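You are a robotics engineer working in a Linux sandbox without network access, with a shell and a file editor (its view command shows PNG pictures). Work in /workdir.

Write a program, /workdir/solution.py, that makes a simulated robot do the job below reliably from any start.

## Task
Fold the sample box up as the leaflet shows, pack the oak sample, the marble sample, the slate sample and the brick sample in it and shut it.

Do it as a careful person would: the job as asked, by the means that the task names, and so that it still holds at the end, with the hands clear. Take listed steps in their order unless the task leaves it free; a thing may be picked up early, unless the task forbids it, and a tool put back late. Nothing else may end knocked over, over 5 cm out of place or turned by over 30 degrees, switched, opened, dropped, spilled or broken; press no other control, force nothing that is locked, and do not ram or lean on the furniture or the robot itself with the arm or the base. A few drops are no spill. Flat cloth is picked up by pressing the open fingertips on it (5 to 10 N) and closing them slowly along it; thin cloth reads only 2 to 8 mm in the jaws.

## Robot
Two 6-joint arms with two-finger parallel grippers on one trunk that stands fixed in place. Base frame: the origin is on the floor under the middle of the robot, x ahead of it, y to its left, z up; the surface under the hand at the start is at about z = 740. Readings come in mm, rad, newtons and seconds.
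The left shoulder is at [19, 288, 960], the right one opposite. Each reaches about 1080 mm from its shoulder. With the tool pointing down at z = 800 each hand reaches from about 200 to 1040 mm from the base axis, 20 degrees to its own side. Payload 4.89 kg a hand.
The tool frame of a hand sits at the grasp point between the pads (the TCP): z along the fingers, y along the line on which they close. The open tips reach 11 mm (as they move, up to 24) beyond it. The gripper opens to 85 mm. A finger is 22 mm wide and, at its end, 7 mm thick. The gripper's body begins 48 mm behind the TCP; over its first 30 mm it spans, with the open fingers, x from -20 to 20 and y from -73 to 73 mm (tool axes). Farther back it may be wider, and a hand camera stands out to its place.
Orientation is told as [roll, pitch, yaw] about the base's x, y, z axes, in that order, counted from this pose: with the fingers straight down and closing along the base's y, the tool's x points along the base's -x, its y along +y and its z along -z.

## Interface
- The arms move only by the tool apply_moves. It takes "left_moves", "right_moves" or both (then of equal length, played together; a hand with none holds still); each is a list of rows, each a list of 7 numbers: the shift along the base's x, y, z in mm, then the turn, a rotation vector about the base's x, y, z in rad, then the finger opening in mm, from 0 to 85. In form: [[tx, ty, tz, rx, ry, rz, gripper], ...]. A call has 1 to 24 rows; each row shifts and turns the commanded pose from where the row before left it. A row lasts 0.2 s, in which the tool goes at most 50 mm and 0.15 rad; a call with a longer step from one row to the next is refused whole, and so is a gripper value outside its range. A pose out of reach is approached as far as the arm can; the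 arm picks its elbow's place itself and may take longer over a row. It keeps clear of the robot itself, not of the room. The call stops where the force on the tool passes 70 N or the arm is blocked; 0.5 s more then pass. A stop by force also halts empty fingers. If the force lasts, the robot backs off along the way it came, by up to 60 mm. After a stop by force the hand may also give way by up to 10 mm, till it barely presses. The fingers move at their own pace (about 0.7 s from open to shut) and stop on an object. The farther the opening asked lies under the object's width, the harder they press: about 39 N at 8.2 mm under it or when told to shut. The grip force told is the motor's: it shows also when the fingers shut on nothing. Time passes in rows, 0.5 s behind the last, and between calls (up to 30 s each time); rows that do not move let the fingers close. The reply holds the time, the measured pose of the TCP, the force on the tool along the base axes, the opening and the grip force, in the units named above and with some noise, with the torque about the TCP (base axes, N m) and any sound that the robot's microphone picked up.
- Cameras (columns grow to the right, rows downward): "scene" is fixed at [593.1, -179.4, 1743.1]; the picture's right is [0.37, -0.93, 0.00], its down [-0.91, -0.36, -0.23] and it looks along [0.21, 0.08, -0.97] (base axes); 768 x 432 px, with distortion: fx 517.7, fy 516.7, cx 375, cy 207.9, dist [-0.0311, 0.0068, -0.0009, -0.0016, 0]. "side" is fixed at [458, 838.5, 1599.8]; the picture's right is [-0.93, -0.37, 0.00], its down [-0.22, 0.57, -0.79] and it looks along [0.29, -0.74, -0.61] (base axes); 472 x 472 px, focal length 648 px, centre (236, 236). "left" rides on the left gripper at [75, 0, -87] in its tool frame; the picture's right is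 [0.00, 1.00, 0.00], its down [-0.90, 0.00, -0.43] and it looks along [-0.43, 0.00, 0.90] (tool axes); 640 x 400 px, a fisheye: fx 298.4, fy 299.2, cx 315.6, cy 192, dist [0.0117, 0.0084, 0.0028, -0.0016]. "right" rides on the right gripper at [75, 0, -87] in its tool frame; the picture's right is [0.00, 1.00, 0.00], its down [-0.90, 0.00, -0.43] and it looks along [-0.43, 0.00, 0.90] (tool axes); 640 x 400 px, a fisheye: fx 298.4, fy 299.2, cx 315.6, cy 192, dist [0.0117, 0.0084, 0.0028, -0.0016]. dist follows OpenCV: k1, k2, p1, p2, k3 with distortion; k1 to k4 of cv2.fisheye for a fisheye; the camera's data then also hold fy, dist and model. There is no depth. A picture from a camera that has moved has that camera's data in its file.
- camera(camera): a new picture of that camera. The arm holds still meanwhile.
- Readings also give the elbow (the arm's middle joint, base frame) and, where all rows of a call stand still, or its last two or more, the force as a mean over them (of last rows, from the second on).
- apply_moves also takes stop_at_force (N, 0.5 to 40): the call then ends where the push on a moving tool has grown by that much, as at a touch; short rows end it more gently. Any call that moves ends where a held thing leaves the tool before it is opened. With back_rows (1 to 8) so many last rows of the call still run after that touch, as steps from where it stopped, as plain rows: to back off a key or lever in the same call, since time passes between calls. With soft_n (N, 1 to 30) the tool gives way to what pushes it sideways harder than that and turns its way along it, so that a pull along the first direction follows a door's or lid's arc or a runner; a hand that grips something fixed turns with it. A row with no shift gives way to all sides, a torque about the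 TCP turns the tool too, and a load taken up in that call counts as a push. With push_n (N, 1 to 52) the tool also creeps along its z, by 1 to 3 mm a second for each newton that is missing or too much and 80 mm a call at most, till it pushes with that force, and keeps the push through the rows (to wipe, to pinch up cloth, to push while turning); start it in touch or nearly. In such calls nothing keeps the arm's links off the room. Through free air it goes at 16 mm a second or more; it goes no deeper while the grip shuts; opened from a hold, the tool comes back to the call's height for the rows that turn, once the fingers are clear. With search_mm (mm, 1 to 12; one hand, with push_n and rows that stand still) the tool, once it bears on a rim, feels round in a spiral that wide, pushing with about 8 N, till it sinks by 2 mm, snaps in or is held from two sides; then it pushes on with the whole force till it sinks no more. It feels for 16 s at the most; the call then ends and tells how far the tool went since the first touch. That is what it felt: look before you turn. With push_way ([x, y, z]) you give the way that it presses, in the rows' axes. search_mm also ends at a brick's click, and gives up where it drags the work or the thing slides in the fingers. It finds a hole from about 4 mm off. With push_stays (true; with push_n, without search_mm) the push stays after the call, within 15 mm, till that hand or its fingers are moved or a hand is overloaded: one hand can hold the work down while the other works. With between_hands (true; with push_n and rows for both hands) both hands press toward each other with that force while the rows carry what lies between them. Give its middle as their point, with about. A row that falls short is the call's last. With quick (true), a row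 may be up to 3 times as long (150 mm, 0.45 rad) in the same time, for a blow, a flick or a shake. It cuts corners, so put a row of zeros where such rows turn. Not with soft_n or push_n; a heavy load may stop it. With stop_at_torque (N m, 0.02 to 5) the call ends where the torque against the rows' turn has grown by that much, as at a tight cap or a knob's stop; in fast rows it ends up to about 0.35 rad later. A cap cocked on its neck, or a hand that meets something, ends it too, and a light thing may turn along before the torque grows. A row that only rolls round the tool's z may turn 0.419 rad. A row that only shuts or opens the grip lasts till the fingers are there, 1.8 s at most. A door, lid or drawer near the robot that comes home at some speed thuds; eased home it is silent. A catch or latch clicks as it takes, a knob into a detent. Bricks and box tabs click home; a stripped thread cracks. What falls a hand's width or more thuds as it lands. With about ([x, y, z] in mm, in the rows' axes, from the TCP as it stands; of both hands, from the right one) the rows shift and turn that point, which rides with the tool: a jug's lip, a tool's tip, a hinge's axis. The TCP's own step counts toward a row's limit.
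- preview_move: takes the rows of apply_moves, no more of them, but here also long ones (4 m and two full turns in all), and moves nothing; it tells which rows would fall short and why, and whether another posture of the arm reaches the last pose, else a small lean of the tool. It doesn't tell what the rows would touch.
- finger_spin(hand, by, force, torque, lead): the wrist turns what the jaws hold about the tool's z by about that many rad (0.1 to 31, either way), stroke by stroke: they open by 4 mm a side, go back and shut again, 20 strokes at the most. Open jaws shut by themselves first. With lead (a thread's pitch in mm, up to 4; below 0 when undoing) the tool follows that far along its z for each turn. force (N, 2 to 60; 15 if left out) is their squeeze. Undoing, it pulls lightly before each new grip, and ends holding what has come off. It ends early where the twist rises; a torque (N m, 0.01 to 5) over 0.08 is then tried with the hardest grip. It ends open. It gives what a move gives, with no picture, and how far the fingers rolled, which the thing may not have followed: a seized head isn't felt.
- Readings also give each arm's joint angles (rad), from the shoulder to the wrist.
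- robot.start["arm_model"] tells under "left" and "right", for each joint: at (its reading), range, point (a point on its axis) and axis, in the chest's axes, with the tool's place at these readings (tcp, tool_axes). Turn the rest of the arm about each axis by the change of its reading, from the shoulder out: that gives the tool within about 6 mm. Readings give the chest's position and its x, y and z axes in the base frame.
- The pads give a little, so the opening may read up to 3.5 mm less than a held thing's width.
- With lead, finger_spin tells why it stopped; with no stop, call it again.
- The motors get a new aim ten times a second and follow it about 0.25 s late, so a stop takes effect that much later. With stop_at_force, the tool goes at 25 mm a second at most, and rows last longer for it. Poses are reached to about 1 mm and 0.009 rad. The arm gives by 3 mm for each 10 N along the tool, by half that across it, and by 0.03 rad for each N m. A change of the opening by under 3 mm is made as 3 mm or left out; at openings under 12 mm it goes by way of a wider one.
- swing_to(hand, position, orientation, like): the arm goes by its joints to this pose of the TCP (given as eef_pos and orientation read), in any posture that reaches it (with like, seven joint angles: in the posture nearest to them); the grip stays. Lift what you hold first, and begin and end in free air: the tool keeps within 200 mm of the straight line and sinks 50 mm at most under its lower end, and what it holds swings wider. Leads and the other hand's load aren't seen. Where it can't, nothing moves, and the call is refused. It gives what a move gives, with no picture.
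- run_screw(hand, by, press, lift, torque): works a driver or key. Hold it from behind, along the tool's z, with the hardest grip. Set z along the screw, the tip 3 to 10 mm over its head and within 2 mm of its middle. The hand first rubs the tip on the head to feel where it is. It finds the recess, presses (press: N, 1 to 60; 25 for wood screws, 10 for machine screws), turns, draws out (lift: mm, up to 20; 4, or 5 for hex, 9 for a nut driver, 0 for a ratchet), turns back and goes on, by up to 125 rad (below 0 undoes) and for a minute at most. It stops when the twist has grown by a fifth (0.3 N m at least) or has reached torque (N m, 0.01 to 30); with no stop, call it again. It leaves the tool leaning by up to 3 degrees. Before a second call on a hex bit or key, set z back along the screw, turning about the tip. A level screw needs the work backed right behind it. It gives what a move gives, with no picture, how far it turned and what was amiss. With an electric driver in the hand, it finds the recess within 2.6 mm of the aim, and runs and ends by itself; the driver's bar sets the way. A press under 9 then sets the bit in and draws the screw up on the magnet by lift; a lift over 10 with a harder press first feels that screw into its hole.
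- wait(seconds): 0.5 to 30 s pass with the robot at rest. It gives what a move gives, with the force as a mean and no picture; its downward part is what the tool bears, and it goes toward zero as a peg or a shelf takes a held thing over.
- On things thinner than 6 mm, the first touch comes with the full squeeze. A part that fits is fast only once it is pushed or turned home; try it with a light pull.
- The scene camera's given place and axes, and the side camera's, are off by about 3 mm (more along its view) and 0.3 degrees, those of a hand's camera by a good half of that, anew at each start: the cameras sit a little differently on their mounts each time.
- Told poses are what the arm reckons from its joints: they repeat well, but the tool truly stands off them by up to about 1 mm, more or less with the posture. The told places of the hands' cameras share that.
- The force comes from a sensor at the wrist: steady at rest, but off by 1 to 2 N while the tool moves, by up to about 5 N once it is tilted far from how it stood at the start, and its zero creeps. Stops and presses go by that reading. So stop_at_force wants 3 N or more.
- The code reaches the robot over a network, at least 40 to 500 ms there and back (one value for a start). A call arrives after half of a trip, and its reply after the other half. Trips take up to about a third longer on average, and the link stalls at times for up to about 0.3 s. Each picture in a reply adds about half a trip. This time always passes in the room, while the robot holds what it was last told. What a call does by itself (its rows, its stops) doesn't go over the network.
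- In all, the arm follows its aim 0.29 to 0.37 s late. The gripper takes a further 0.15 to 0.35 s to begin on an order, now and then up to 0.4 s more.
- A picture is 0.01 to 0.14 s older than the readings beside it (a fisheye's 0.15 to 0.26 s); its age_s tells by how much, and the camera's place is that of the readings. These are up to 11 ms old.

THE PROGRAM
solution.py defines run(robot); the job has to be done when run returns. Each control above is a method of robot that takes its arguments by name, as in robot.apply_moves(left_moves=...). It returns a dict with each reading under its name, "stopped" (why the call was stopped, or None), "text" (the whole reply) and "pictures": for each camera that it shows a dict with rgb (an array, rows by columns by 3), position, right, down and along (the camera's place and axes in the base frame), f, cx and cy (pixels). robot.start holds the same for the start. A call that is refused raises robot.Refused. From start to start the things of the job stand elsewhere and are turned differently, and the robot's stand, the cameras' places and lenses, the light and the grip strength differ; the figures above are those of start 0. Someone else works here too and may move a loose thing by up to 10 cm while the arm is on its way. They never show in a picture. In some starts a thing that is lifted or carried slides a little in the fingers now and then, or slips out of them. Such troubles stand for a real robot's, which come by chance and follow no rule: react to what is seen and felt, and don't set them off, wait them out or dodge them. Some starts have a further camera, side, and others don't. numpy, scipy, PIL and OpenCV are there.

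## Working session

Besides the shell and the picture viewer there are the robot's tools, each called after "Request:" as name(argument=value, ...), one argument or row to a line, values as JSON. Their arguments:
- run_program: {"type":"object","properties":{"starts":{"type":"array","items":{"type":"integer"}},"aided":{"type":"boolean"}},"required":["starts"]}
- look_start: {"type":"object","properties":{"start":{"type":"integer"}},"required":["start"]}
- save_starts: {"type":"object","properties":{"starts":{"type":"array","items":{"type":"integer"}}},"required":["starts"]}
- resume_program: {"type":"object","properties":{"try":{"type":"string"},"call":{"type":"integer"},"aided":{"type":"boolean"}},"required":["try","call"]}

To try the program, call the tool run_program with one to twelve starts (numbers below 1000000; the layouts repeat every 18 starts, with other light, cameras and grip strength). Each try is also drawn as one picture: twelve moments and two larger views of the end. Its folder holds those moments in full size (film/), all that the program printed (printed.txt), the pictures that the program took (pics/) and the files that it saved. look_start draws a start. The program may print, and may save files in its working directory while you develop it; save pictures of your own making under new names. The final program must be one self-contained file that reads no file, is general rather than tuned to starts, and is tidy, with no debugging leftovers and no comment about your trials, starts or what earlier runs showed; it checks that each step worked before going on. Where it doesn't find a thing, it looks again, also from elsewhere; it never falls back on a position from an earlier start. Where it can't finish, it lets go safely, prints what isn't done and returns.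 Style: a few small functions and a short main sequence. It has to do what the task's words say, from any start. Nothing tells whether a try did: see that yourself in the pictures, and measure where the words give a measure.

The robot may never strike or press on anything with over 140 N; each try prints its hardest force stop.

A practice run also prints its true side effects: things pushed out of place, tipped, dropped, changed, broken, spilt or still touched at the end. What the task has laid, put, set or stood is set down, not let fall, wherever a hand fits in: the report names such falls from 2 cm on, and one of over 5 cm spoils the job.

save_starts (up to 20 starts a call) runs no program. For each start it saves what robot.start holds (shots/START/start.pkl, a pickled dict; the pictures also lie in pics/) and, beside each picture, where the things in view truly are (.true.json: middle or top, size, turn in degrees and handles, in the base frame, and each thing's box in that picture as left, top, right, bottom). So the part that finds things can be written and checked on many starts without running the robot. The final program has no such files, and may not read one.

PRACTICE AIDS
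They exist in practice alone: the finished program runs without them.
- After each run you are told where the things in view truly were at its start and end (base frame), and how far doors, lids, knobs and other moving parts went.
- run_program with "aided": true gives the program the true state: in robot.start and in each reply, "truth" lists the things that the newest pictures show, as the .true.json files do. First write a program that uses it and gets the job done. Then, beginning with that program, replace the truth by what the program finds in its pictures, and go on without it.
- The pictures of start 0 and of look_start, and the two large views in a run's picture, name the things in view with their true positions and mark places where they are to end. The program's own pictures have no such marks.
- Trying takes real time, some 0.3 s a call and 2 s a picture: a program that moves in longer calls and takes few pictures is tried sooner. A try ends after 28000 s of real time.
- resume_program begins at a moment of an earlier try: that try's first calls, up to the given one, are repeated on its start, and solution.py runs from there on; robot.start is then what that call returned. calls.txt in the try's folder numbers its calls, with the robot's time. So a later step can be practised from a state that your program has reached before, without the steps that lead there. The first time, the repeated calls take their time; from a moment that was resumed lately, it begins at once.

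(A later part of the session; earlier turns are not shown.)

Request:
run_program(
  starts=[22,23,25,28,31,37],
  aided=true,
)

```text
start 22: the program ran to its end; ended at 456 s after 214 calls; force stops 0; side effects: none; picture: runs/049_start22/film.png
truly, at the start (base frame, mm): sample box middle [767.0, -77.0, 741.0], turned 6.0 degrees; oak sample middle [958.0, 84.0, 753.0], turned -87.0 degrees; sample box inside top [767.0, -75.0, 743.0], turned 6.0 degrees; marble sample middle [958.0, 5.0, 753.0], turned -94.0 degrees; slate sample middle [958.0, -74.0, 753.0], turned -92.0 degrees; brick sample middle [958.0, -153.0, 753.0], turned -85.0 degrees; sample box left front ear middle [673.0, -200.0, 741.0], turned to 0.0 degrees (shut 90.0, open 0.0); sample box left side middle [661.0, -88.0, 741.0], turned to 0.0 degrees (shut 90.0, open 0.0); sample box inner wall middle [783.0, -233.0, 741.0], turned to 0.0 degrees (shut 90.0, open 0.0); sample box wall top middle [781.0, -211.0, 741.0], turned to 0.0 degrees (shut 90.0, open 0.0); sample box front wall middle [779.0, -188.0, 741.0], turned to -0.0 degrees (shut 90.0, open 0.0); sample box lid flap middle [734.0, 240.0, 741.0], turned to 0.0 degrees (shut 90.0, open 0.0); sample box left lid wing middle [648.0, 132.0, 741.0], turned to 0.0 degrees (shut 90.0, open 0.0); sample box lid middle [745.0, 139.0, 741.0], turned to 0.0 degrees (shut 90.0, open 0.0); sample box left back ear middle [650.0, 22.0, 741.0], turned to 0.0 degrees (shut 90.0, open 0.0); sample box right lid wing middle [841.0, 152.0, 741.0], turned to 0.0 degrees (shut 90.0, open 0.0)
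truly, at the end (base frame, mm): sample box middle [644.0, -74.0, 741.0], turned 1.0 degrees; oak sample middle [958.0, 84.0, 753.0], turned -87.0 degrees; sample box inside top [644.0, -72.0, 743.0], turned 1.0 degrees; marble sample middle [958.0, 5.0, 753.0], turned -94.0 degrees; slate sample middle [958.0, -74.0, 753.0], turned -92.0 degrees; brick sample middle [958.0, -153.0, 753.0], turned -85.0 degrees; sample box back wall middle [642.0, 37.0, 742.0], turned to 0.0 degrees (shut 90.0, open 0.0); sample box right back ear middle [735.0, 38.0, 760.0], turned to -12.0 degrees (shut 90.0, open 0.0); sample box inner wall middle [646.0, -180.0, 794.0], turned to 53.8 degrees (shut 90.0, open 0.0); sample box left back ear middle [546.0, 33.0, 761.0], turned to -24.8 degrees (shut 90.0, open 0.0); sample box right side middle [733.0, -72.0, 761.0], turned to 83.4 degrees (shut 90.0, open 0.0); sample box left side middle [557.0, -75.0, 761.0], turned to 88.3 degrees (shut 90.0, open 0.0); sample box wall top middle [646.0, -190.0, 776.0], turned to 19.7 degrees (shut 90.0, open 0.0); sample box front wall middle [646.0, -177.0, 757.0], turned to 52.3 degrees (shut 90.0, open 0.0); sample box lid middle [640.0, 143.0, 742.0], turned to -0.0 degrees (shut 90.0, open 0.0); sample box right front ear middle [710.0, -163.0, 764.0], turned to 85.1 degrees (shut 90.0, open 0.0)
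truly, parts that move: sample box left front ear turns from 90 (shut) to 0 (open) degrees: 0 at the start, -49.1 to 151.8 on the way, 86.7 at the end; sample box left side turns from 90 (shut) to 0 (open) degrees: 0 at the start, -1.3 to 151.5 on the way, 88.3 at the end; sample box inner wall turns from 90 (shut) to 0 (open) degrees: 0 at the start, 0 to 117.7 on the way, 53.8 at the end; sample box wall top turns from 90 (shut) to 0 (open) degrees: 0 at the start, 0 to 97.7 on the way, 19.7 at the end; sample box front wall turns from 90 (shut) to 0 (open) degrees: -0 at the start, -0 to 91.7 on the way, 52.3 at the end; sample box lid flap turns from 90 (shut) to 0 (open) degrees: 0 at the start, 0 to 0 on the way, 0 at the end; sample box left lid wing turns from 90 (shut) to 0 (open) degrees: 0 at the start, 0 to 0 on the way, -0 at the end; sample box lid turns from 90 (shut) to 0 (open) degrees: 0 at the start, -0.1 to 0 on the way, -0 at the end
#142 Trying to roll the inner wall in: the inner wall did not roll in
#176 Trying to roll the inner wall in: stopped in row 2 (right hand): the held thing left the tool; the commanded pose is now the measured one
#210 Trying to roll the inner wall in: stopped in row 2 (right hand): the held thing left the tool; the commanded pose is now the measured one
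#214 Not done: roll the inner wall in; lock the front wall; fold the far back ear; fold the near back ear; raise the back wall; fold the near wing; fold the far wing; fold the flap; open the lid wide; pack the oak sample; pack the marble sample; pack the slate sample; pack the brick sample; raise the lid; tuck the wings in; tuck the flap in; push the box onto the table

start 23: the program ran to its end; ended at 835 s after 355 calls; force stops 0; side effects: none; picture: runs/049_start23/film.png
truly, at the start (base frame, mm): sample box middle [747.0, 24.0, 741.0], turned 18.0 degrees; oak sample middle [949.0, 164.0, 753.0], turned -87.0 degrees; sample box inside top [747.0, 25.0, 743.0], turned 18.0 degrees; marble sample middle [949.0, 85.0, 753.0], turned -94.0 degrees; slate sample middle [949.0, 6.0, 753.0], turned -92.0 degrees; brick sample middle [949.0, -73.0, 753.0], turned -85.0 degrees; sample box lid flap middle [651.0, 328.0, 741.0], turned to 0.0 degrees (shut 90.0, open 0.0); sample box left lid wing middle [588.0, 204.0, 741.0], turned to 0.0 degrees (shut 90.0, open 0.0); sample box lid middle [682.0, 231.0, 741.0], turned to -0.0 degrees (shut 90.0, open 0.0); sample box left front ear middle [680.0, -116.0, 741.0], turned to 0.0 degrees (shut 90.0, open 0.0); sample box right lid wing middle [773.0, 263.0, 741.0], turned to 0.0 degrees (shut 90.0, open 0.0); sample box left back ear middle [613.0, 97.0, 741.0], turned to 0.0 degrees (shut 90.0, open 0.0); sample box back wall middle [714.0, 130.0, 741.0], turned to -0.0 degrees (shut 90.0, open 0.0); sample box inner wall middle [795.0, -126.0, 741.0], turned to 0.0 degrees (shut 90.0, open 0.0); sample box wall top middle [788.0, -104.0, 741.0], turned to 0.0 degrees (shut 90.0,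 open 0.0); sample box front wall middle [781.0, -82.0, 741.0], turned to -0.0 degrees (shut 90.0, open 0.0)
truly, at the end (base frame, mm): sample box middle [724.0, -80.0, 741.0], turned 1.0 degrees; oak sample middle [758.0, -110.0, 751.0], turned -88.0 degrees; sample box inside top [724.0, -78.0, 743.0], turned 1.0 degrees; marble sample middle [754.0, -44.0, 751.0], turned -89.0 degrees; slate sample middle [694.0, -113.0, 751.0], turned -89.0 degrees; brick sample middle [693.0, -45.0, 751.0], turned -88.0 degrees; sample box left front ear middle [664.0, -169.0, 761.0], turned to 89.5 degrees (shut 90.0, open 0.0)
truly, parts that move: sample box lid flap turns from 90 (shut) to 0 (open) degrees: 0 at the start, 0 to 111.7 on the way, 88.1 at the end; sample box left lid wing turns from 90 (shut) to 0 (open) degrees: 0 at the start, -0.3 to 114.1 on the way, 87.1 at the end; sample box lid turns from 90 (shut) to 0 (open) degrees: -0 at the start, -3 to 91.5 on the way, 91.5 at the end; sample box left front ear turns from 90 (shut) to 0 (open) degrees: 0 at the start, -54.5 to 153.9 on the way, 89.5 at the end; sample box right lid wing turns from 90 (shut) to 0 (open) degrees: 0 at the start, 0 to 114.8 on the way, 87 at the end; sample box left back ear turns from 90 (shut) to 0 (open) degrees: 0 at the start, -54.4 to 153.2 on the way, 89.4 at the end; sample box back wall turns from 90 (shut) to 0 (open) degrees: -0 at the start, -0 to 90.6 on the way, 88.5 at the end; sample box inner wall turns from 90 (shut) to 0 (open) degrees: 0 at the start, 0 to 116.5 on the way, 88.8 at the end
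#331 Trying to tuck the flap in: stopped in row 4 (right hand): the held thing left the tool; the commanded pose is now the measured one
#355 The box is folded, packed and shut.

start 25: the program ran to its end; ended at 755 s after 347 calls; force stops 0; side effects: none; picture: runs/049_start25/film.png
truly, at the start (base frame, mm): sample box middle [755.0, -22.0, 741.0], turned 15.0 degrees; oak sample middle [958.0, 83.0, 753.0], turned -87.0 degrees; sample box inside top [754.0, -21.0, 743.0], turned 15.0 degrees; marble sample middle [958.0, 4.0, 753.0], turned -94.0 degrees; slate sample middle [958.0, -75.0, 753.0], turned -92.0 degrees; brick sample middle [958.0, -154.0, 753.0], turned -85.0 degrees; sample box lid middle [700.0, 188.0, 741.0], turned to 0.0 degrees (shut 90.0, open 0.0); sample box left lid wing middle [605.0, 166.0, 741.0], turned to 0.0 degrees (shut 90.0, open 0.0); sample box lid flap middle [674.0, 286.0, 741.0], turned to 0.0 degrees (shut 90.0, open 0.0); sample box right lid wing middle [793.0, 215.0, 741.0], turned to 0.0 degrees (shut 90.0, open 0.0); sample box back wall middle [726.0, 85.0, 741.0], turned to -0.0 degrees (shut 90.0, open 0.0); sample box left back ear middle [624.0, 58.0, 741.0], turned to 0.0 degrees (shut 90.0, open 0.0); sample box left front ear middle [681.0, -158.0, 741.0], turned to 0.0 degrees (shut 90.0, open 0.0); sample box inner wall middle [794.0, -174.0, 741.0], turned to 0.0 degrees (shut 90.0, open 0.0); sample box right back ear middle [829.0, 111.0, 741.0], turned to 0.0 degrees (shut 90.0, open 0.0); sample box wall top middle [789.0, -152.0, 741.0], turned to 0.0 degrees (shut 90.0, open 0.0)
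truly, at the end (base frame, mm): sample box middle [726.0, -80.0, 741.0], turned 2.0 degrees; oak sample middle [759.0, -112.0, 751.0], turned -89.0 degrees; sample box inside top [726.0, -79.0, 743.0], turned 2.0 degrees; marble sample middle [694.0, -48.0, 751.0], turned -89.0 degrees; slate sample middle [754.0, -45.0, 751.0], turned -88.0 degrees; brick sample middle [696.0, -113.0, 751.0], turned -88.0 degrees; sample box left front ear middle [666.0, -171.0, 761.0], turned to 89.5 degrees (shut 90.0, open 0.0)
truly, parts that move: sample box lid turns from 90 (shut) to 0 (open) degrees: 0 at the start, -2.5 to 90.5 on the way, 90.5 at the end; sample box left lid wing turns from 90 (shut) to 0 (open) degrees: 0 at the start, -0.3 to 113.6 on the way, 87.2 at the end; sample box lid flap turns from 90 (shut) to 0 (open) degrees: 0 at the start, 0 to 111.8 on the way, 89.5 at the end; sample box right lid wing turns from 90 (shut) to 0 (open) degrees: 0 at the start, 0 to 115.2 on the way, 87 at the end; sample box back wall turns from 90 (shut) to 0 (open) degrees: -0 at the start, -0 to 90.6 on the way, 89.7 at the end; sample box left back ear turns from 90 (shut) to 0 (open) degrees: 0 at the start, -53.8 to 156.7 on the way, 89.7 at the end; sample box left front ear turns from 90 (shut) to 0 (open) degrees: 0 at the start, -53.8 to 151.6 on the way, 89.5 at the end; sample box inner wall turns from 90 (shut) to 0 (open) degrees: 0 at the start, 0 to 109.2 on the way, 86.7 at the end
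#308 Trying to tuck the wings in: stopped in row 4 (right hand): the held thing left the tool; the commanded pose is now the measured one
#347 The box is folded, packed and shut.

start 28: the program ran to its end; ended at 405 s after 202 calls; force stops 0; side effects: none; picture: runs/049_start28/film.png
truly, at the start (base frame, mm): sample box middle [779.0, -64.0, 741.0], turned -1.0 degrees; oak sample middle [958.0, 133.0, 753.0], turned -87.0 degrees; sample box inside top [779.0, -62.0, 743.0], turned -1.0 degrees; marble sample middle [958.0, 54.0, 753.0], turned -94.0 degrees; slate sample middle [958.0, -25.0, 753.0], turned -92.0 degrees; brick sample middle [958.0, -104.0, 753.0], turned -85.0 degrees; sample box left front ear middle [672.0, -175.0, 741.0], turned to 0.0 degrees (shut 90.0, open 0.0); sample box inner wall middle [777.0, -220.0, 741.0], turned to 0.0 degrees (shut 90.0, open 0.0); sample box wall top middle [777.0, -198.0, 741.0], turned to 0.0 degrees (shut 90.0, open 0.0); sample box front wall middle [778.0, -175.0, 741.0], turned to -0.0 degrees (shut 90.0, open 0.0); sample box left side middle [673.0, -63.0, 741.0], turned to 0.0 degrees (shut 90.0, open 0.0); sample box right front ear middle [884.0, -177.0, 741.0], turned to 0.0 degrees (shut 90.0, open 0.0); sample box left lid wing middle [685.0, 157.0, 741.0], turned to 0.0 degrees (shut 90.0, open 0.0); sample box left back ear middle [674.0, 48.0, 741.0], turned to 0.0 degrees (shut 90.0, open 0.0); sample box right side middle [885.0, -65.0, 741.0], turned to 0.0 degrees (shut 90.0, open 0.0); sample box back wall middle [780.0, 47.0, 741.0], turned to -0.0 degrees (shut 90.0, open 0.0)
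truly, at the end (base frame, mm): sample box middle [644.0, -75.0, 741.0], turned 1.0 degrees; oak sample middle [958.0, 133.0, 753.0], turned -87.0 degrees; sample box inside top [644.0, -73.0, 743.0], turned 1.0 degrees; marble sample middle [958.0, 54.0, 753.0], turned -94.0 degrees; slate sample middle [958.0, -25.0, 753.0], turned -92.0 degrees; brick sample middle [958.0, -104.0, 753.0], turned -85.0 degrees; sample box back wall middle [642.0, 36.0, 742.0], turned to 0.2 degrees (shut 90.0, open 0.0); sample box right back ear middle [735.0, 36.0, 760.0], turned to -11.0 degrees (shut 90.0, open 0.0); sample box left back ear middle [547.0, 32.0, 761.0], turned to -23.2 degrees (shut 90.0, open 0.0); sample box inner wall middle [646.0, -182.0, 795.0], turned to 55.5 degrees (shut 90.0, open 0.0); sample box right side middle [732.0, -74.0, 761.0], turned to 84.9 degrees (shut 90.0, open 0.0); sample box left side middle [557.0, -76.0, 761.0], turned to 88.2 degrees (shut 90.0, open 0.0); sample box wall top middle [646.0, -192.0, 776.0], turned to 15.9 degrees (shut 90.0, open 0.0); sample box front wall middle [646.0, -179.0, 757.0], turned to 52.5 degrees (shut 90.0, open 0.0); sample box lid middle [641.0, 142.0, 742.0], turned to -0.3 degrees (shut 90.0, open 0.0); sample box right front ear middle [709.0, -163.0, 763.0], turned to 87.2 degrees (shut 90.0, open 0.0)
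truly, parts that move: sample box left front ear turns from 90 (shut) to 0 (open) degrees: 0 at the start, -46.7 to 152.6 on the way, 86.8 at the end; sample box inner wall turns from 90 (shut) to 0 (open) degrees: 0 at the start, 0 to 122.4 on the way, 55.5 at the end; sample box wall top turns from 90 (shut) to 0 (open) degrees: 0 at the start, 0 to 95.3 on the way, 15.9 at the end; sample box front wall turns from 90 (shut) to 0 (open) degrees: -0 at the start, -0 to 91.9 on the way, 52.5 at the end; sample box left side turns from 90 (shut) to 0 (open) degrees: 0 at the start, 0 to 150.9 on the way, 88.2 at the end; sample box right front ear turns from 90 (shut) to 0 (open) degrees: 0 at the start, -25.8 to 153.1 on the way, 87.2 at the end; sample box left lid wing turns from 90 (shut) to 0 (open) degrees: 0 at the start, 0 to 0 on the way, -0 at the end; sample box left back ear turns from 90 (shut) to 0 (open) degrees: 0 at the start, -46.6 to 0 on the way, -23.2 at the end
#130 Trying to roll the inner wall in: the inner wall did not roll in
#164 Trying to roll the inner wall in: stopped in row 2 (right hand): the held thing left the tool; the commanded pose is now the measured one
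#198 Trying to roll the inner wall in: stopped in row 2 (right hand): the held thing left the tool; the commanded pose is now the measured one
#202 Not done: roll the inner wall in; lock the front wall; fold the far back ear; fold the near back ear; raise the back wall; fold the near wing; fold the far wing; fold the flap; open the lid wide; pack the oak sample; pack the marble sample; pack the slate sample; pack the brick sample; raise the lid; tuck the wings in; tuck the flap in; push the box onto the table

start 31: the program ran to its end; ended at 715 s after 336 calls; force stops 0; side effects: none; picture: runs/049_start31/film.png
truly, at the start (base frame, mm): sample box middle [796.0, -90.0, 741.0], turned 15.0 degrees; oak sample middle [1008.0, 33.0, 753.0], turned -87.0 degrees; sample box inside top [796.0, -88.0, 743.0], turned 15.0 degrees; marble sample middle [1008.0, -46.0, 753.0], turned -94.0 degrees; slate sample middle [1008.0, -125.0, 753.0], turned -92.0 degrees; brick sample middle [1008.0, -204.0, 753.0], turned -85.0 degrees; sample box left lid wing middle [645.0, 97.0, 741.0], turned to 0.0 degrees (shut 90.0, open 0.0); sample box lid flap middle [712.0, 218.0, 741.0], turned to 0.0 degrees (shut 90.0, open 0.0); sample box left front ear middle [724.0, -226.0, 741.0], turned to 0.0 degrees (shut 90.0, open 0.0); sample box lid middle [739.0, 120.0, 741.0], turned to -0.0 degrees (shut 90.0, open 0.0); sample box left side middle [694.0, -118.0, 741.0], turned to 0.0 degrees (shut 90.0, open 0.0); sample box left back ear middle [665.0, -11.0, 741.0], turned to 0.0 degrees (shut 90.0, open 0.0); sample box front wall middle [826.0, -197.0, 741.0], turned to -0.0 degrees (shut 90.0, open 0.0); sample box back wall middle [767.0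, 18.0, 741.0], turned to -0.0 degrees (shut 90.0, open 0.0); sample box wall top middle [832.0, -219.0, 741.0], turned to 0.0 degrees (shut 90.0, open 0.0); sample box inner wall middle [838.0, -241.0, 741.0], turned to 0.0 degrees (shut 90.0, open 0.0)
truly, at the end (base frame, mm): sample box middle [775.0, -76.0, 741.0], turned 2.0 degrees; oak sample middle [744.0, -41.0, 751.0], turned -88.0 degrees; sample box inside top [775.0, -74.0, 743.0], turned 2.0 degrees; marble sample middle [745.0, -107.0, 751.0], turned -88.0 degrees; slate sample middle [808.0, -105.0, 751.0], turned -87.0 degrees; brick sample middle [806.0, -39.0, 751.0], turned -88.0 degrees
truly, parts that move: sample box left lid wing turns from 90 (shut) to 0 (open) degrees: 0 at the start, -0.2 to 113.8 on the way, 87 at the end; sample box lid flap turns from 90 (shut) to 0 (open) degrees: 0 at the start, 0 to 111.2 on the way, 88.6 at the end; sample box left front ear turns from 90 (shut) to 0 (open) degrees: 0 at the start, -38.1 to 153.9 on the way, 89.5 at the end; sample box lid turns from 90 (shut) to 0 (open) degrees: -0 at the start, -2.5 to 91.1 on the way, 91.1 at the end; sample box left side turns from 90 (shut) to 0 (open) degrees: 0 at the start, 0 to 148.7 on the way, 89.1 at the end; sample box left back ear turns from 90 (shut) to 0 (open) degrees: 0 at the start, -38 to 156.7 on the way, 89.6 at the end; sample box front wall turns from 90 (shut) to 0 (open) degrees: -0 at the start, -0 to 92.7 on the way, 89.2 at the end; sample box back wall turns from 90 (shut) to 0 (open) degrees: -0 at the start, -0 to 90.7 on the way, 88.9 at the end
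#336 The box is folded, packed and shut.

start 37: the program ran to its end; ended at 486 s after 223 calls; force stops 0; side effects: none; picture: runs/049_start37/film.png
truly, at the start (base frame, mm): sample box middle [745.0, 73.0, 741.0], turned 24.0 degrees; oak sample middle [954.0, 191.0, 753.0], turned -87.0 degrees; sample box inside top [744.0, 74.0, 743.0], turned 24.0 degrees; marble sample middle [954.0, 112.0, 753.0], turned -94.0 degrees; slate sample middle [955.0, 33.0, 753.0], turned -92.0 degrees; brick sample middle [955.0, -46.0, 753.0], turned -85.0 degrees; sample box lid flap middle [616.0, 364.0, 741.0], turned to 0.0 degrees (shut 90.0, open 0.0); sample box lid middle [657.0, 271.0, 741.0], turned to -0.0 degrees (shut 90.0, open 0.0); sample box right lid wing middle [745.0, 313.0, 741.0], turned to 0.0 degrees (shut 90.0, open 0.0); sample box left front ear middle [694.0, -73.0, 741.0], turned to 0.0 degrees (shut 90.0, open 0.0); sample box left lid wing middle [568.0, 235.0, 741.0], turned to 0.0 degrees (shut 90.0, open 0.0); sample box back wall middle [700.0, 174.0, 741.0], turned to -0.0 degrees (shut 90.0, open 0.0); sample box inner wall middle [808.0, -71.0, 741.0], turned to 0.0 degrees (shut 90.0, open 0.0); sample box right back ear middle [797.0, 216.0, 741.0], turned to 0.0 degrees (shut 90.0, open 0.0); sample box wall top middle [799.0, -50.0, 741.0], turned to 0.0 degrees (shut 90.0, open 0.0); sample box front wall middle [790.0, -29.0, 741.0], turned to -0.0 degrees (shut 90.0, open 0.0)
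truly, at the end (base frame, mm): sample box middle [638.0, -74.0, 741.0], turned 0.0 degrees; oak sample middle [954.0, 191.0, 753.0], turned -87.0 degrees; sample box inside top [638.0, -72.0, 743.0], turned 0.0 degrees; marble sample middle [954.0, 112.0, 753.0], turned -94.0 degrees; slate sample middle [955.0, 33.0, 753.0], turned -92.0 degrees; brick sample middle [955.0, -46.0, 753.0], turned -85.0 degrees; sample box back wall middle [637.0, 37.0, 742.0], turned to 0.0 degrees (shut 90.0, open 0.0); sample box right back ear middle [731.0, 37.0, 760.0], turned to -14.7 degrees (shut 90.0, open 0.0); sample box inner wall middle [639.0, -181.0, 795.0], turned to 48.9 degrees (shut 90.0, open 0.0); sample box right side middle [726.0, -73.0, 761.0], turned to 85.0 degrees (shut 90.0, open 0.0); sample box left back ear middle [541.0, 34.0, 761.0], turned to -25.1 degrees (shut 90.0, open 0.0); sample box left side middle [551.0, -75.0, 761.0], turned to 89.0 degrees (shut 90.0, open 0.0); sample box wall top middle [639.0, -190.0, 776.0], turned to 20.5 degrees (shut 90.0, open 0.0); sample box front wall middle [639.0, -178.0, 757.0], turned to 52.4 degrees (shut 90.0, open 0.0); sample box right front ear middle [703.0, -163.0, 763.0], turned to 86.1 degrees (shut 90.0, open 0.0); sample box lid middle [637.0, 143.0, 741.0], turned to -0.0 degrees (shut 90.0, open 0.0)
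truly, parts that move: sample box lid flap turns from 90 (shut) to 0 (open) degrees: 0 at the start, 0 to 0 on the way, 0 at the end; sample box lid turns from 90 (shut) to 0 (open) degrees: -0 at the start, -0.1 to -0 on the way, -0 at the end; sample box right lid wing turns from 90 (shut) to 0 (open) degrees: 0 at the start, 0 to 0 on the way, 0 at the end; sample box left front ear turns from 90 (shut) to 0 (open) degrees: 0 at the start, -49.6 to 152.1 on the way, 87.1 at the end; sample box left lid wing turns from 90 (shut) to 0 (open) degrees: 0 at the start, 0 to 0 on the way, -0 at the end; sample box back wall turns from 90 (shut) to 0 (open) degrees: -0 at the start, -0 to 0.1 on the way, 0 at the end; sample box inner wall turns from 90 (shut) to 0 (open) degrees: 0 at the start, 0 to 112.2 on the way, 48.9 at the end; sample box right back ear turns from 90 (shut) to 0 (open) degrees: 0 at the start, -32.2 to 0 on the way, -14.7 at the end
#151 Trying to roll the inner wall in: the inner wall did not roll in
#185 Trying to roll the inner wall in: stopped in row 2 (right hand): the held thing left the tool; the commanded pose is now the measured one
#219 Trying to roll the inner wall in: stopped in row 2 (right hand): the held thing left the tool; the commanded pose is now the measured one
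#223 Not done: roll the inner wall in; lock the front wall; fold the far back ear; fold the near back ear; raise the back wall; fold the near wing; fold the far wing; fold the flap; open the lid wide; pack the oak sample; pack the marble sample; pack the slate sample; pack the brick sample; raise the lid; tuck the wings in; tuck the flap in; push the box onto the table
```

```bash
cd /workdir; ls runs | tail -20; wc -l src/*.py; cat src/a_head.py src/c_arms.py
```

```text
041_start14
041_start9
042_start14
043_start14
044_start19
044_start20
044_start26
044_start27
044_start29
044_start30
045_start27
046_start27
047_start29
048_start29
049_start22
049_start23
049_start25
049_start28
049_start31
049_start37
  173 src/a_head.py
  145 src/b_see.py
  140 src/c_arms.py
  113 src/d_find.py
  244 src/e_fold.py
  224 src/f_pack.py
 1039 total
"""Fold a die-cut mailer box, pack four samples in it and shut it.

Lengths are in mm and angles in degrees. The box frame has its origin on the table under the middle of the
box's floor, x away from the robot and y toward the lid. The hand at the front wall's end is called F, the one
at the lid's end K. If the lid lies to the robot's right, the frame is mirrored and the hands swap parts.

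Flat card cannot be lifted off the table, so the blank is folded where it overhangs the table's edge, with one
hand holding its floor down. Creases spring back, so each panel is bent well past the angle that it is to keep.
"""
from contextlib import suppress

import cv2
import numpy as np
from scipy.optimize import minimize
from scipy.spatial.transform import Rotation

X, Y, Z = np.eye(3)
DOWN = np.diag([-1.0, 1.0, -1.0])    # the tool's axes with the fingers straight down
END = {'F': -1, 'K': 1}              # the end of the box, along y, from which each hand works
SIDE = {'far': 1, 'near': -1}        # the box's sides, along x

HALF = 1.35                          # half the thickness of the card
FLOOR_X, FLOOR_Y = 86.5, 91.5        # hinges of the sides and of the end walls
WALL, WALL_TOP, LID, LID_X = 39.1, 6.7, 172.8, 82.3    # from hinge to hinge
NOTCH = {'F': (84, -146.5), 'K': (82.3, 302)}          # where a fingertip catches the blank's outline
WORK_DEPTH, WORK_Y = 43, -75         # where the floor's middle is to lie: behind the edge, and toward K
GOOD_FIT = 0.7

SAMPLE, SAMPLE_TOP = 48, 21          # a sample's side, and the height of its top in the tray
SPOTS = [(31, -31), (31, 35), (-31, -31), (-31, 35)]
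# Colours are log red/green, log blue/green and log green, each less the table's.
SAMPLE_COLOURS = {'oak': (0.30, -0.35, -0.26), 'marble': (0.045, 0.0, 0.11),
                  'slate': (0.02, 0.05, -0.77), 'brick': (0.47, -0.10, -0.66)}
LABEL_COLOUR = (0.045, 0.0, 0.1)
GOOD_MATCH = {'oak': 0.25, 'marble': 0.45, 'slate': 0.17, 'brick': 0.25}


class Failed(Exception):
    """A step did not work."""


class Slipped(Failed):
    """The fingers lost what they held."""


def require(condition, trouble):
    if not condition:
        raise Failed(trouble)


# ---------------------------------------------------------------- geometry

def sin(a):
    return np.sin(np.radians(a))


def cos(a):
    return np.cos(np.radians(a))


def turn(axis, a):
    return cv2.Rodrigues(np.radians(a) * axis)[0]


def finger_reach(opening):
    """How far the fingertips stand beyond the TCP."""
    return np.sqrt(57.5 ** 2 - (opening / 2 - 5.7) ** 2) - 33


def tool_pose(point, lean, opening=0, offset=(0, 0, 0)):
    """The TCP's position, axes and opening that bring the fingertips' middle, plus offset in tool axes, to point."""
    axes = lean @ DOWN
    return point - axes @ (offset + finger_reach(opening) * Z), axes, opening


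def shifted(pose, by=0, opening=None):
    return pose[0] + by, pose[1], pose[2] if opening is None else opening


def blank():
    """The panels of the flat blank: name -> parent, way outward from the hinge, outline starting on the hinge."""
    def strip(y0, half0, y1, half1):
        return [(-half0, y0), (half0, y0), (half1, y1), (-half1, y1)]

    panels = {
        'floor': (None, Y, strip(-91.5, 86.5, 91.5, 86.5)),
        'front wall': ('floor', -Y, strip(-91.5, 86.5, -130.6, 86.5)),
        'wall top': ('front wall', -Y, strip(-130.6, 84, -137.3, 84)),
        'inner wall': ('wall top', -Y, strip(-137.3, 84, -174, 81)),
        'back wall': ('floor', Y, strip(91.5, 86.5, 130.6, 86.5)),
        'lid': ('back wall', Y, strip(130.6, 82.3, 303.4, 82.3)),
        'flap': ('lid', Y, strip(303.4, 78, 334, 66))}
    for where, s in SIDE.items():
        side = f'{where} side'
        for name, parent, way, outline in (
                ('side', 'floor', s * X, [(86.5, -88), (125.5, -88), (125.5, 88), (86.5, 88)]),
                ('front ear', side, -Y, [(88.5, -88), (123.5, -88), (123.5, -120), (112, -137.5), (88.5, -137.5)]),
                ('back ear', side, Y, [(88.5, 88), (123.5, 88), (123.5, 113), (112, 133), (88.5, 133)]),
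                ('tab', 'inner wall', -Y, [(30, -174), (64, -174), (64, -177), (30, -177)]),
                ('wing', 'lid', s * X, [(82.3, 135), (100, 146), (111.5, 168), (111.5, 283), (82.3, 293)])):
            panels[f'{where} {name}'] = (parent, way, [(s * x, y) for x, y in outline])
    return panels


PANELS = blank()


class Table:
    """The height of the top, and its near edge: the line through (edge, 0) that is turned by yaw from y."""

    def __init__(self):
        self.z, self.edge, self.yaw = 740.0, 600.0, 0.0
        self.picture = None    # shows the edge before the blank hides it

    def depth(self, points):
        """How far behind the edge the points lie."""
        return (points[..., 0] - self.edge) * cos(self.yaw) + points[..., 1] * sin(self.yaw)

    def point(self, depth, y, height=0):
        return np.array([self.edge + (depth - y * sin(self.yaw)) / cos(self.yaw), y, self.z + height])


class Box:
    """Where the box lies, how far each panel is folded, and which of the SPOTS are taken."""

    def __init__(self, table):
        self.table, self.origin, self.yaw, self.mirror = table, table.point(0, 0), 0.0, 1
        self.folds, self.taken = dict.fromkeys(PANELS, 0.0), []

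    def take(self, other):
        self.origin, self.yaw, self.mirror, self.folds = other.origin, other.yaw, other.mirror, dict(other.folds)

    def moved(self, shift=0, spin=0):
        other = Box(self.table)
        other.take(self)
        other.origin, other.yaw = self.origin + shift, self.yaw + spin
        return other

    @property
    def axes(self):
        return turn(Z, self.yaw) * [1, self.mirror, 1]

    def world(self, points):
        return self.origin + np.asarray(points) @ self.axes.T

    def local(self, points):
        return (points - self.origin) @ self.axes

    def tip(self, point, lean, opening=0, offset=(0, 0, 0)):
        """As tool_pose, with the point and the lean given in the box frame."""
        position, axes, _ = tool_pose(self.world(point), self.axes @ lean, opening, offset)
        return position, axes * [1, self.mirror, 1], opening

    def solids(self):
        """The corners of each panel in the base frame."""
        frames = {None: (np.eye(3), HALF * Z)}
        for name, (parent, way, outline) in PANELS.items():
            axes, shift = frames[parent]
            folded = axes @ turn(way[1] * X - way[0] * Y, self.folds[name])
            shift = shift + (axes - folded) @ [*outline[0], 0]
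            frames[name] = folded, shift
            corners = np.array([(x, y, z) for x, y in outline for z in (-HALF, HALF)])
            yield self.world(corners @ folded.T + shift)


def outer_face(radius, a):
    """A point on the outer face of a panel folded by a: its run outward from the hinge, and its rise over it."""
    return radius * cos(a) + HALF * sin(a), radius * sin(a) - HALF * cos(a)


def on_lid(wall, lid, x, along, inside=0):
    """A point along the lid from its hinge and off its inner face, with the back wall and the lid so folded."""
    return [x, FLOOR_Y, HALF] + turn(X, wall) @ (WALL * Y + turn(X, lid) @ [0, along, inside])


# ---------------------------------------------------------------- arms

def row(start, goal):
    """The row of apply_moves that leads from one pose to another."""
    spin = Rotation.from_matrix(goal[1] @ start[1].T).as_rotvec()
    return np.concatenate([goal[0] - start[0], spin, [goal[2]]])


class Arms:
    """Leads the hands F and K through poses (position, axes, opening), and feels and looks with them."""

    def __init__(self, robot, box):
        self.robot, self.box, self.reading = robot, box, robot.start
        self.aims = {self.side(hand): (*self.measured(hand), 85) for hand in END}
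        self.camera_shifts, self.clicks = {}, 0

    def side(self, hand):
        return 'left' if END[hand] * self.box.mirror > 0 else 'right'

    def read(self, hand, name):
        return self.reading.get(f'{self.side(hand)}_{name}')

    def aim(self, hand):
        return self.aims[self.side(hand)]

    def measured(self, hand):
        lean = Rotation.from_euler('xyz', self.read(hand, 'orientation')).as_matrix()
        return np.array(self.read(hand, 'eef_pos'), float), lean @ DOWN

    def fingertips(self, hand):
        """Where the fingertips' middle is, in the box frame."""
        position, axes = self.measured(hand)
        return self.box.local(position + axes[:, 2] * finger_reach(self.read(hand, 'opening')))

    def holds_down(self, hand):
        return bool(self.read(hand, 'still pressing with'))

    def paths(self, ways, step):
        """Cut the hands' ways into steps that a row can make, the same number for each hand."""
        paths = {hand: [self.aim(hand)] for hand in ways}
        for goals in zip(*ways.values()):
            legs = [row(path[-1], goal) for path, goal in zip(paths.values(), goals)]
            count = int(max(max(np.linalg.norm(leg[:3]) / step, np.linalg.norm(leg[3:6]) / 0.13) for leg in legs)) + 1
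            for path, leg in zip(paths.values(), legs):
                position, axes, _ = path[-1]
                path += [(position + t * leg[:3], Rotation.from_rotvec(t * leg[3:6]).as_matrix() @ axes, leg[6])
                         for t in np.arange(1, count + 1) / count]
        return paths

    def move(self, step=40, **options):
        """Take F, K or both through their lists of poses. Tells whether stop_at_force ended the move."""
        paths = self.paths({hand: options.pop(hand) for hand in END if hand in options}, step)
        for first in range(0, max(map(len, paths.values())) - 1, 24):
            parts = {hand: path[first:first + 25] for hand, path in paths.items()}
            rows = {f'{self.side(hand)}_moves': [row(*leg).tolist() for leg in zip(part, part[1:])]
                    for hand, part in parts.items()}
            self.reading = self.robot.apply_moves(**rows, **options)
            self.clicks += self.reading['text'].count('click')
            stopped, short = self.reading['stopped'], 'out of reach' in self.reading['text']
            for hand, part in parts.items():
                adrift = stopped or short or 'push_n' in options
                self.aims[self.side(hand)] = (*self.measured(hand), part[-1][2]) if adrift else part[-1]
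            require(not short, 'a pose is out of reach')
            if stopped and 'left the tool' in stopped:
                raise Slipped(stopped)
            if stopped:
                require('stop_at_force' in options, stopped)
                return True
        return False

    def travel(self, **options):
        """As move, ending in free air, where the measured pose shows what the commanded one has become."""
        self.move(**options)
        for hand in END.keys() & options.keys():
            found = (*self.measured(hand), self.aim(hand)[2])
            off = row(self.aim(hand), found)
            if np.linalg.norm(off[:3]) > 1.3 or np.linalg.norm(off[3:6]) > 0.012:
                self.aims[self.side(hand)] = found

    def lift(self, hand, height):
        self.travel(**{hand: [shifted(self.aim(hand), height * Z)]})

    def grip(self, hand, opening):
        self.move(**{hand: [shifted(self.aim(hand), opening=opening)] * 4})
        return self.read(hand, 'opening')

    def press(self, hands, force, rows=5, **options):
        self.move(**{hand: [self.aim(hand)] * rows for hand in hands}, push_n=force, push_way=[0, 0, -1], **options)

    def feel(self, hand, seconds=0.5):
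        """Stand still; returns the mean force on the hand."""
        self.reading = self.robot.wait(seconds=seconds)
        return np.array(self.read(hand, 'mean force') or self.read(hand, 'ft_force'))

    def raised(self, pose, height):
        """The pose, raised to at least that height over the table."""
        return shifted(pose, max(0, self.box.table.z + height - pose[0][2]) * Z)

    def park(self):
        """Raise both hands and take them aside, out of the fixed camera's view of the table."""
        for hand in END:
            if self.aim(hand)[0][2] < self.box.table.z + 230:
                with suppress(Failed):
                    self.travel(**{hand: [self.raised(self.aim(hand), 230)]})
        self.travel(**{hand: [tool_pose(np.array([430, 430 * end * self.box.mirror, 1010]), np.eye(3))]
                       for hand, end in END.items()})

    def corrected(self, cam):
        """The picture, with its camera in the place where it has been found to be."""
        return dict(cam, position=cam['told'] + self.camera_shifts.get(cam['name'], np.zeros(3)) @ cam['axes'])

    def picture(self, camera):
        """A new picture, with a hand's own fingers blacked out if they are shut."""
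        cam = dict(self.robot.camera(camera=camera)['pictures'][camera], name=camera)
        cam.update(told=cam['position'], axes=np.array([cam['right'], cam['down'], cam['along']]))
        if camera in self.aims and self.aims[camera][2] == 0:
            cam['rgb'] = cam['rgb'].copy()
            cam['rgb'][int(cam['cy']) + 25:] = 0
        return self.corrected(cam)

    def look_from(self, hand, pose):
        self.travel(**{hand: [pose] * 3})
        return self.picture(self.side(hand))

    def look_down(self, hand, point, yaw=0, lean=8):
        """A picture taken with the hand's camera at a point of the box frame."""
        offset = (75, 0, -87 - finger_reach(0))
        return self.look_from(hand, self.box.tip(point, turn(Z, yaw) @ turn(Y, lean), 0, offset))

    def overviews(self):
        """Pictures of the whole workplace: from the fixed camera, then from high up with each hand."""
        self.park()
        yield self.picture('scene')
        for hand, end in END.items():
            above = self.box.table.point(110, 80 * end * self.box.mirror, 320)
            cam = self.look_from(hand, tool_pose(above, turn(Y, -10)))
            self.park()
            yield cam
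```

```bash
cd /workdir; cat src/e_fold.py
```

```text
# ---------------------------------------------------------------- folding

def holder(box, hand, x, y, z, lean=25):
    """Shut fingers that lean toward the hand's own end, with their lowest edge at a point."""
    return box.tip([x, y, z], turn(X, -END[hand] * lean), 0, (0, 7 * END[hand], 0))


def hold_down(arms, box, hand):
    """See that this hand, and only it, presses the box on the table: by its floor, or by its wall once packed."""
    def pose(z):
        if hand == 'K':
            return holder(box, 'K', 5, 50, z)
        if box.taken:
            return box.tip([0, -88, WALL + z], turn(Z, 90))
        return box.tip([5, -40, z], turn(X, 25) @ turn(Z, 90), 0, (11, 0, 0))

    if not arms.holds_down(hand):
        arms.travel(**{hand: [pose(80), pose(14)]})
        arms.move(**{hand: [pose(2)]}, step=2.5)
        arms.press(hand, 30, push_stays=True)
    for other in END.keys() - {hand}:
        if arms.holds_down(other):
            arms.lift(other, 80)


def bend(arms, hand, pose, start, peak, back, seconds):
    """Lead a panel from start to peak, let its crease set there and come back. Returns how hard it pushed."""
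    def sweep(a, b):
        arms.move(**{hand: [pose(angle) for angle in np.linspace(a, b, int(abs(b - a) / 9) + 2)[1:]]})

    sweep(start, peak)
    pushed = arms.feel(hand, seconds)
    sweep(peak, back)
    return np.linalg.norm(pushed - arms.feel(hand, 1))


def raise_far_side(arms, box):
    """Rock the blank over the table's edge, slip a finger under its far side and bend that up."""
    def fork(x, z, opening=64):
        lean = turn(Y, 28) @ turn(X, 25) @ turn(Z, 90)
        return box.tip([x, -10, z], lean, opening, (11, -opening / 2, 0))

    def under(a):
        run, rise = outer_face(25, a)
        return fork(FLOOR_X + run, rise - 1, 64 if a < 60 else 44)

    def rocker(x, z):
        return holder(box, 'K', x, 50, z)

    place_blank(arms, box, WORK_DEPTH, 1)
    locate(arms, box)
    arms.travel(K=[rocker(-101, 70), rocker(-101, 6)], F=[fork(134, 70), fork(134, 3)])
    lever = 90 - box.table.depth(box.origin)
    arms.move(K=[rocker(-101, 2 * HALF - lever * sin(10))], step=4)
    arms.move(F=[fork(110, 3)], step=10)
    arms.move(K=[rocker(-101, 6)], step=4)
    arms.lift('K', 70)
    hold_down(arms, box, 'K')
    push = bend(arms, 'F', under, 15, 110, 40, 2)
    arms.travel(F=[fork(128, 22), fork(128, 80)])
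    if push < 1.5:
        arms.lift('K', 80)
        raise Failed('the far side stayed flat')
    box.folds['far side'] = 55


def fold_side(arms, box, where):
    s, name = SIDE[where], f'{where} side'

    def pose(a, out=0):
        run, rise = outer_face(30, a)
        lean = turn(X, 15) @ turn(Y, s * np.interp(a, [10, 40], [25, 12]))
        return box.tip([s * (FLOOR_X + run + out), -40, HALF + rise], lean, 0, (s * 11, -7, 0))

    hold_down(arms, box, 'K')
    locate(arms, box, ['far side'])
    start, out = (40, 16) if where == 'far' else (-34, 26)
    clear = pose(start, out)
    arms.travel(F=[shifted(clear, (box.table.z + 110 - clear[0][2]) * Z), clear, pose(start)])
    push = bend(arms, 'F', pose, start, 162, 65, 8)
    arms.lift('F', 60)
    require(push > 2.5, f'the {name} did not go along')
    box.folds.update({name: 87, f'{where} front ear': -15, f'{where} back ear': -15})
    if where == 'near':
        locate(arms, box)


def fold_ear(arms, box, hand, where):
    s, end = SIDE[where], END[hand]
    name = f"{where} {'front' if hand == 'F' else 'back'} ear"

    def pose(a, z=14):
        along, normal = np.array([-s * sin(a), end * cos(a)]), np.array([s * cos(a), end * sin(a)])
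        gap = HALF + np.abs(normal) @ [11, 10]
        return box.tip([*([s * 87, end * 88] + 36 * along + gap * normal), z], turn(X, -end * 10))

    hold_down(arms, box, 'K' if hand == 'F' else 'F')
    arms.travel(**{hand: [pose(-45, 70), pose(-45)]})
    push = bend(arms, hand, pose, -45, 155, 60, 3)
    arms.lift(hand, 56)
    require(push > 0.2, f'the {name} did not go along')
    box.folds[name] = 87


def raise_front_wall(arms, box):
    """Reach under the front wall where it overhangs the table, and bend it up against the ears."""
    def pose(a, x=-70):
        run, rise = outer_face(27, a)
        offset = (-11 * max(0, cos(a)), 7, 0)
        return box.tip([x, -FLOOR_Y - run, HALF + rise], turn(Z, 30) @ turn(Y, -55), 0, offset)

    hold_down(arms, box, 'K')
    clear = pose(-40, -113)
    arms.travel(F=[shifted(clear, 100 * Z), clear, pose(-40)])
    push = bend(arms, 'F', pose, -40, 88, 30, 3)
    arms.travel(F=[clear, shifted(clear, box.axes @ [10, -70, 110])])
    require(push > 1.5, 'the front wall did not go along')
    box.folds['front wall'] = 50


def hook_front_wall(arms, box):
    """Bend the front wall's upper part inward with shut fingers: open ones would give way."""
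    def against(hinge, radius, a):
        lean, normal = turn(X, 20), np.array([0, -sin(a), -cos(a)])
        outline = np.array([(0, -7, 0), (0, 7, 0), (0, -13, -4), (0, 13, -4)]) @ (lean @ DOWN).T
        gap = HALF + np.max(outline @ -normal)
        return box.tip([0, hinge[0] - radius * cos(a), hinge[1] + radius * sin(a)] + gap * normal, lean)

    foot, top = (-FLOOR_Y, HALF), (-FLOOR_Y - 3, HALF + WALL)
    hold_down(arms, box, 'K')
    start = against(foot, 70, 28)
    arms.travel(F=[shifted(start, 80 * Z), start])
    arms.move(F=[against(foot, 70, a) for a in range(40, 81, 10)])
    push = bend(arms, 'F', lambda a: against(top, 25 + a / 15, a), 80, 192, 100, 4)
    arms.travel(F=[box.tip([0, -130, 110], turn(X, 20))])
    require(push > 1.5, 'the inner wall did not go along')


def roll_front_wall(arms, box):
    """Roll the inner wall down over the ears between the jaws, till it lies against the front wall."""
    def inner_pad(y, z, lean=30, opening=60):
        return box.tip([0, y, z], turn(X, lean), opening, (0, opening / 2, 0))

    def down(a, out):
        run, rise = outer_face(30, 180 + a)
        lean = np.interp(a, [0, 30, 60], [30, 15, 0])
        opening = round((WALL_TOP + HALF - run + 1) / cos(lean))
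        return inner_pad(WALL_TOP - FLOOR_Y - run - out, HALF + WALL + rise + 1, lean, opening)

    def pinch(y, lean, width):
        return shifted(box.tip([0, y, 14], turn(X, lean), width, (0, -width / 2, 0)), opening=5)

    def close(*poses, step=40):
        with suppress(Slipped):
            arms.move(F=poses, step=step)

    hold_down(arms, box, 'K')
    arms.travel(F=[inner_pad(-135, 120), inner_pad(-135, 56), inner_pad(-110, 58)])
    arms.move(F=[inner_pad(-90, 62), inner_pad(-72, 62), inner_pad(-66, 58), inner_pad(-62, 50), *[down(0, 7)] * 2])
    for a, out in ((15, 7), (30, 7), (42, 7), (54, 5), (62, 1)):
        close(down(a, out), down(a, out))
    # The tabs scrape over the floor, so the inner pad has to lift the inner wall as it pushes: the hand rocks.
    for y in np.linspace(-92.7, -95.2, 6):
        close(*[pinch(y, 0, 20)] * 4)
        close(pinch(y, 6, 18), pinch(y, 13, 15), step=0.8)
        close(pinch(y, 0, 10), step=1)
        rolled = 6.5 < arms.read('F', 'opening') < 11 and arms.fingertips('F')[2] < 30
        if rolled:
            with suppress(Slipped):
                arms.press('F', 48, rows=8)
            break
        arms.grip('F', round(arms.read('F', 'opening') + 3))
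    arms.grip('F', 27)
    arms.lift('F', 70)
    box.folds.update({'front wall': 90, 'wall top': 90, 'inner wall': 90, 'far side': 89, 'near side': 89})
    seen, _ = fit_box(arms.look_down('F', [30, -60, 260]), box, ['front wall'], ways=())
    require(rolled and seen.folds['front wall'] > 72, 'the inner wall did not roll in')


def lock_front_wall(arms, box):
    """Press the double wall home, so that its tabs sit in the floor's slots."""
    hold_down(arms, box, 'K')
    arms.travel(F=[box.tip([0, -88, z], np.eye(3)) for z in (70, 48)])
    for force in (12, 40 if arms.clicks else 50):
        arms.press('F', force, rows=6)
    arms.lift('F', 50)
    require(arms.clicks, 'the tabs did not click')
    locate(arms, box)


def raise_back_wall(arms, box):
    """Lift the lid where it overhangs the table till the back wall stands."""
    def pose(a, out=0):
        flat, x = max(0, cos(a)), -68 if box.folds['near wing'] else -97
        point = [x - out, FLOOR_Y + 105 * cos(a) + 14 * sin(a), 105 * sin(a) - 12 * flat]
        return box.tip(point, turn(Z, -30) @ turn(Y, -55), 0, (-11 * flat, 0, 0))

    hold_down(arms, box, 'F')
    arms.travel(K=[shifted(pose(-6, 42), 100 * Z), pose(-6, 42), pose(0)])
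    bend(arms, 'K', pose, 0, 96, 32, 8)
    arms.travel(K=[pose(32, 45), shifted(pose(32, 45), 200 * Z)])
    box.folds['back wall'] = 40
    locate(arms, box, ['back wall'], 'K', 385)
    require(box.folds['back wall'] > 22, 'the back wall did not stay up')


def twist(arms, box, name, pose, peak):
    """Pinch a panel of the lid with K and turn it about its hinge. pose takes an angle, an opening and a setback."""
    hold_down(arms, box, 'F')
    start = box.folds[name]
    arms.travel(K=[pose(start, 36, 85), pose(start, 36, 50), pose(start, 36, 0)])
    if arms.grip('K', 0) < 1.5:
        arms.travel(K=[pose(start, 36, 0)] * 3 + [pose(start, 36, 85)])
        locate(arms, box, ['back wall'], 'K', 385)
        raise Failed(f'the fingers missed the {name}')
    box.folds[name] = 20
    bend(arms, 'K', lambda a: pose(a, 0, 0), start, peak, 67, 5)
    require(arms.read('K', 'opening') > 1.5, f'the {name} slid out of the fingers')
    arms.travel(K=[pose(67, 24, 0)] * 4 + [pose(67, 24, 90)])
    box.folds[name] = 66
    locate(arms, box, ['back wall'], 'K', 385)


def fold_wing(arms, box, where):
    s, wall = SIDE[where], box.folds['back wall']

    def pose(a, opening, back):
        wing = turn(X, wall - 90) @ turn(Z, -s * a)
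        lean = wing @ turn(Y, s * 20)
        return box.tip(on_lid(wall, 0, s * LID_X, 136) + wing @ (s * 20 * X) + lean @ (back * Z), lean, opening)

    twist(arms, box, f'{where} wing', pose, 115)


def fold_flap(arms, box):
    wall = box.folds['back wall']

    def pose(a, opening, back):
        lean = turn(X, wall - 90 + a)
        return box.tip(on_lid(wall, 0, 0, LID) + lean @ ((13 + back) * Z), lean, opening)

    twist(arms, box, 'flap', pose, 112)
```

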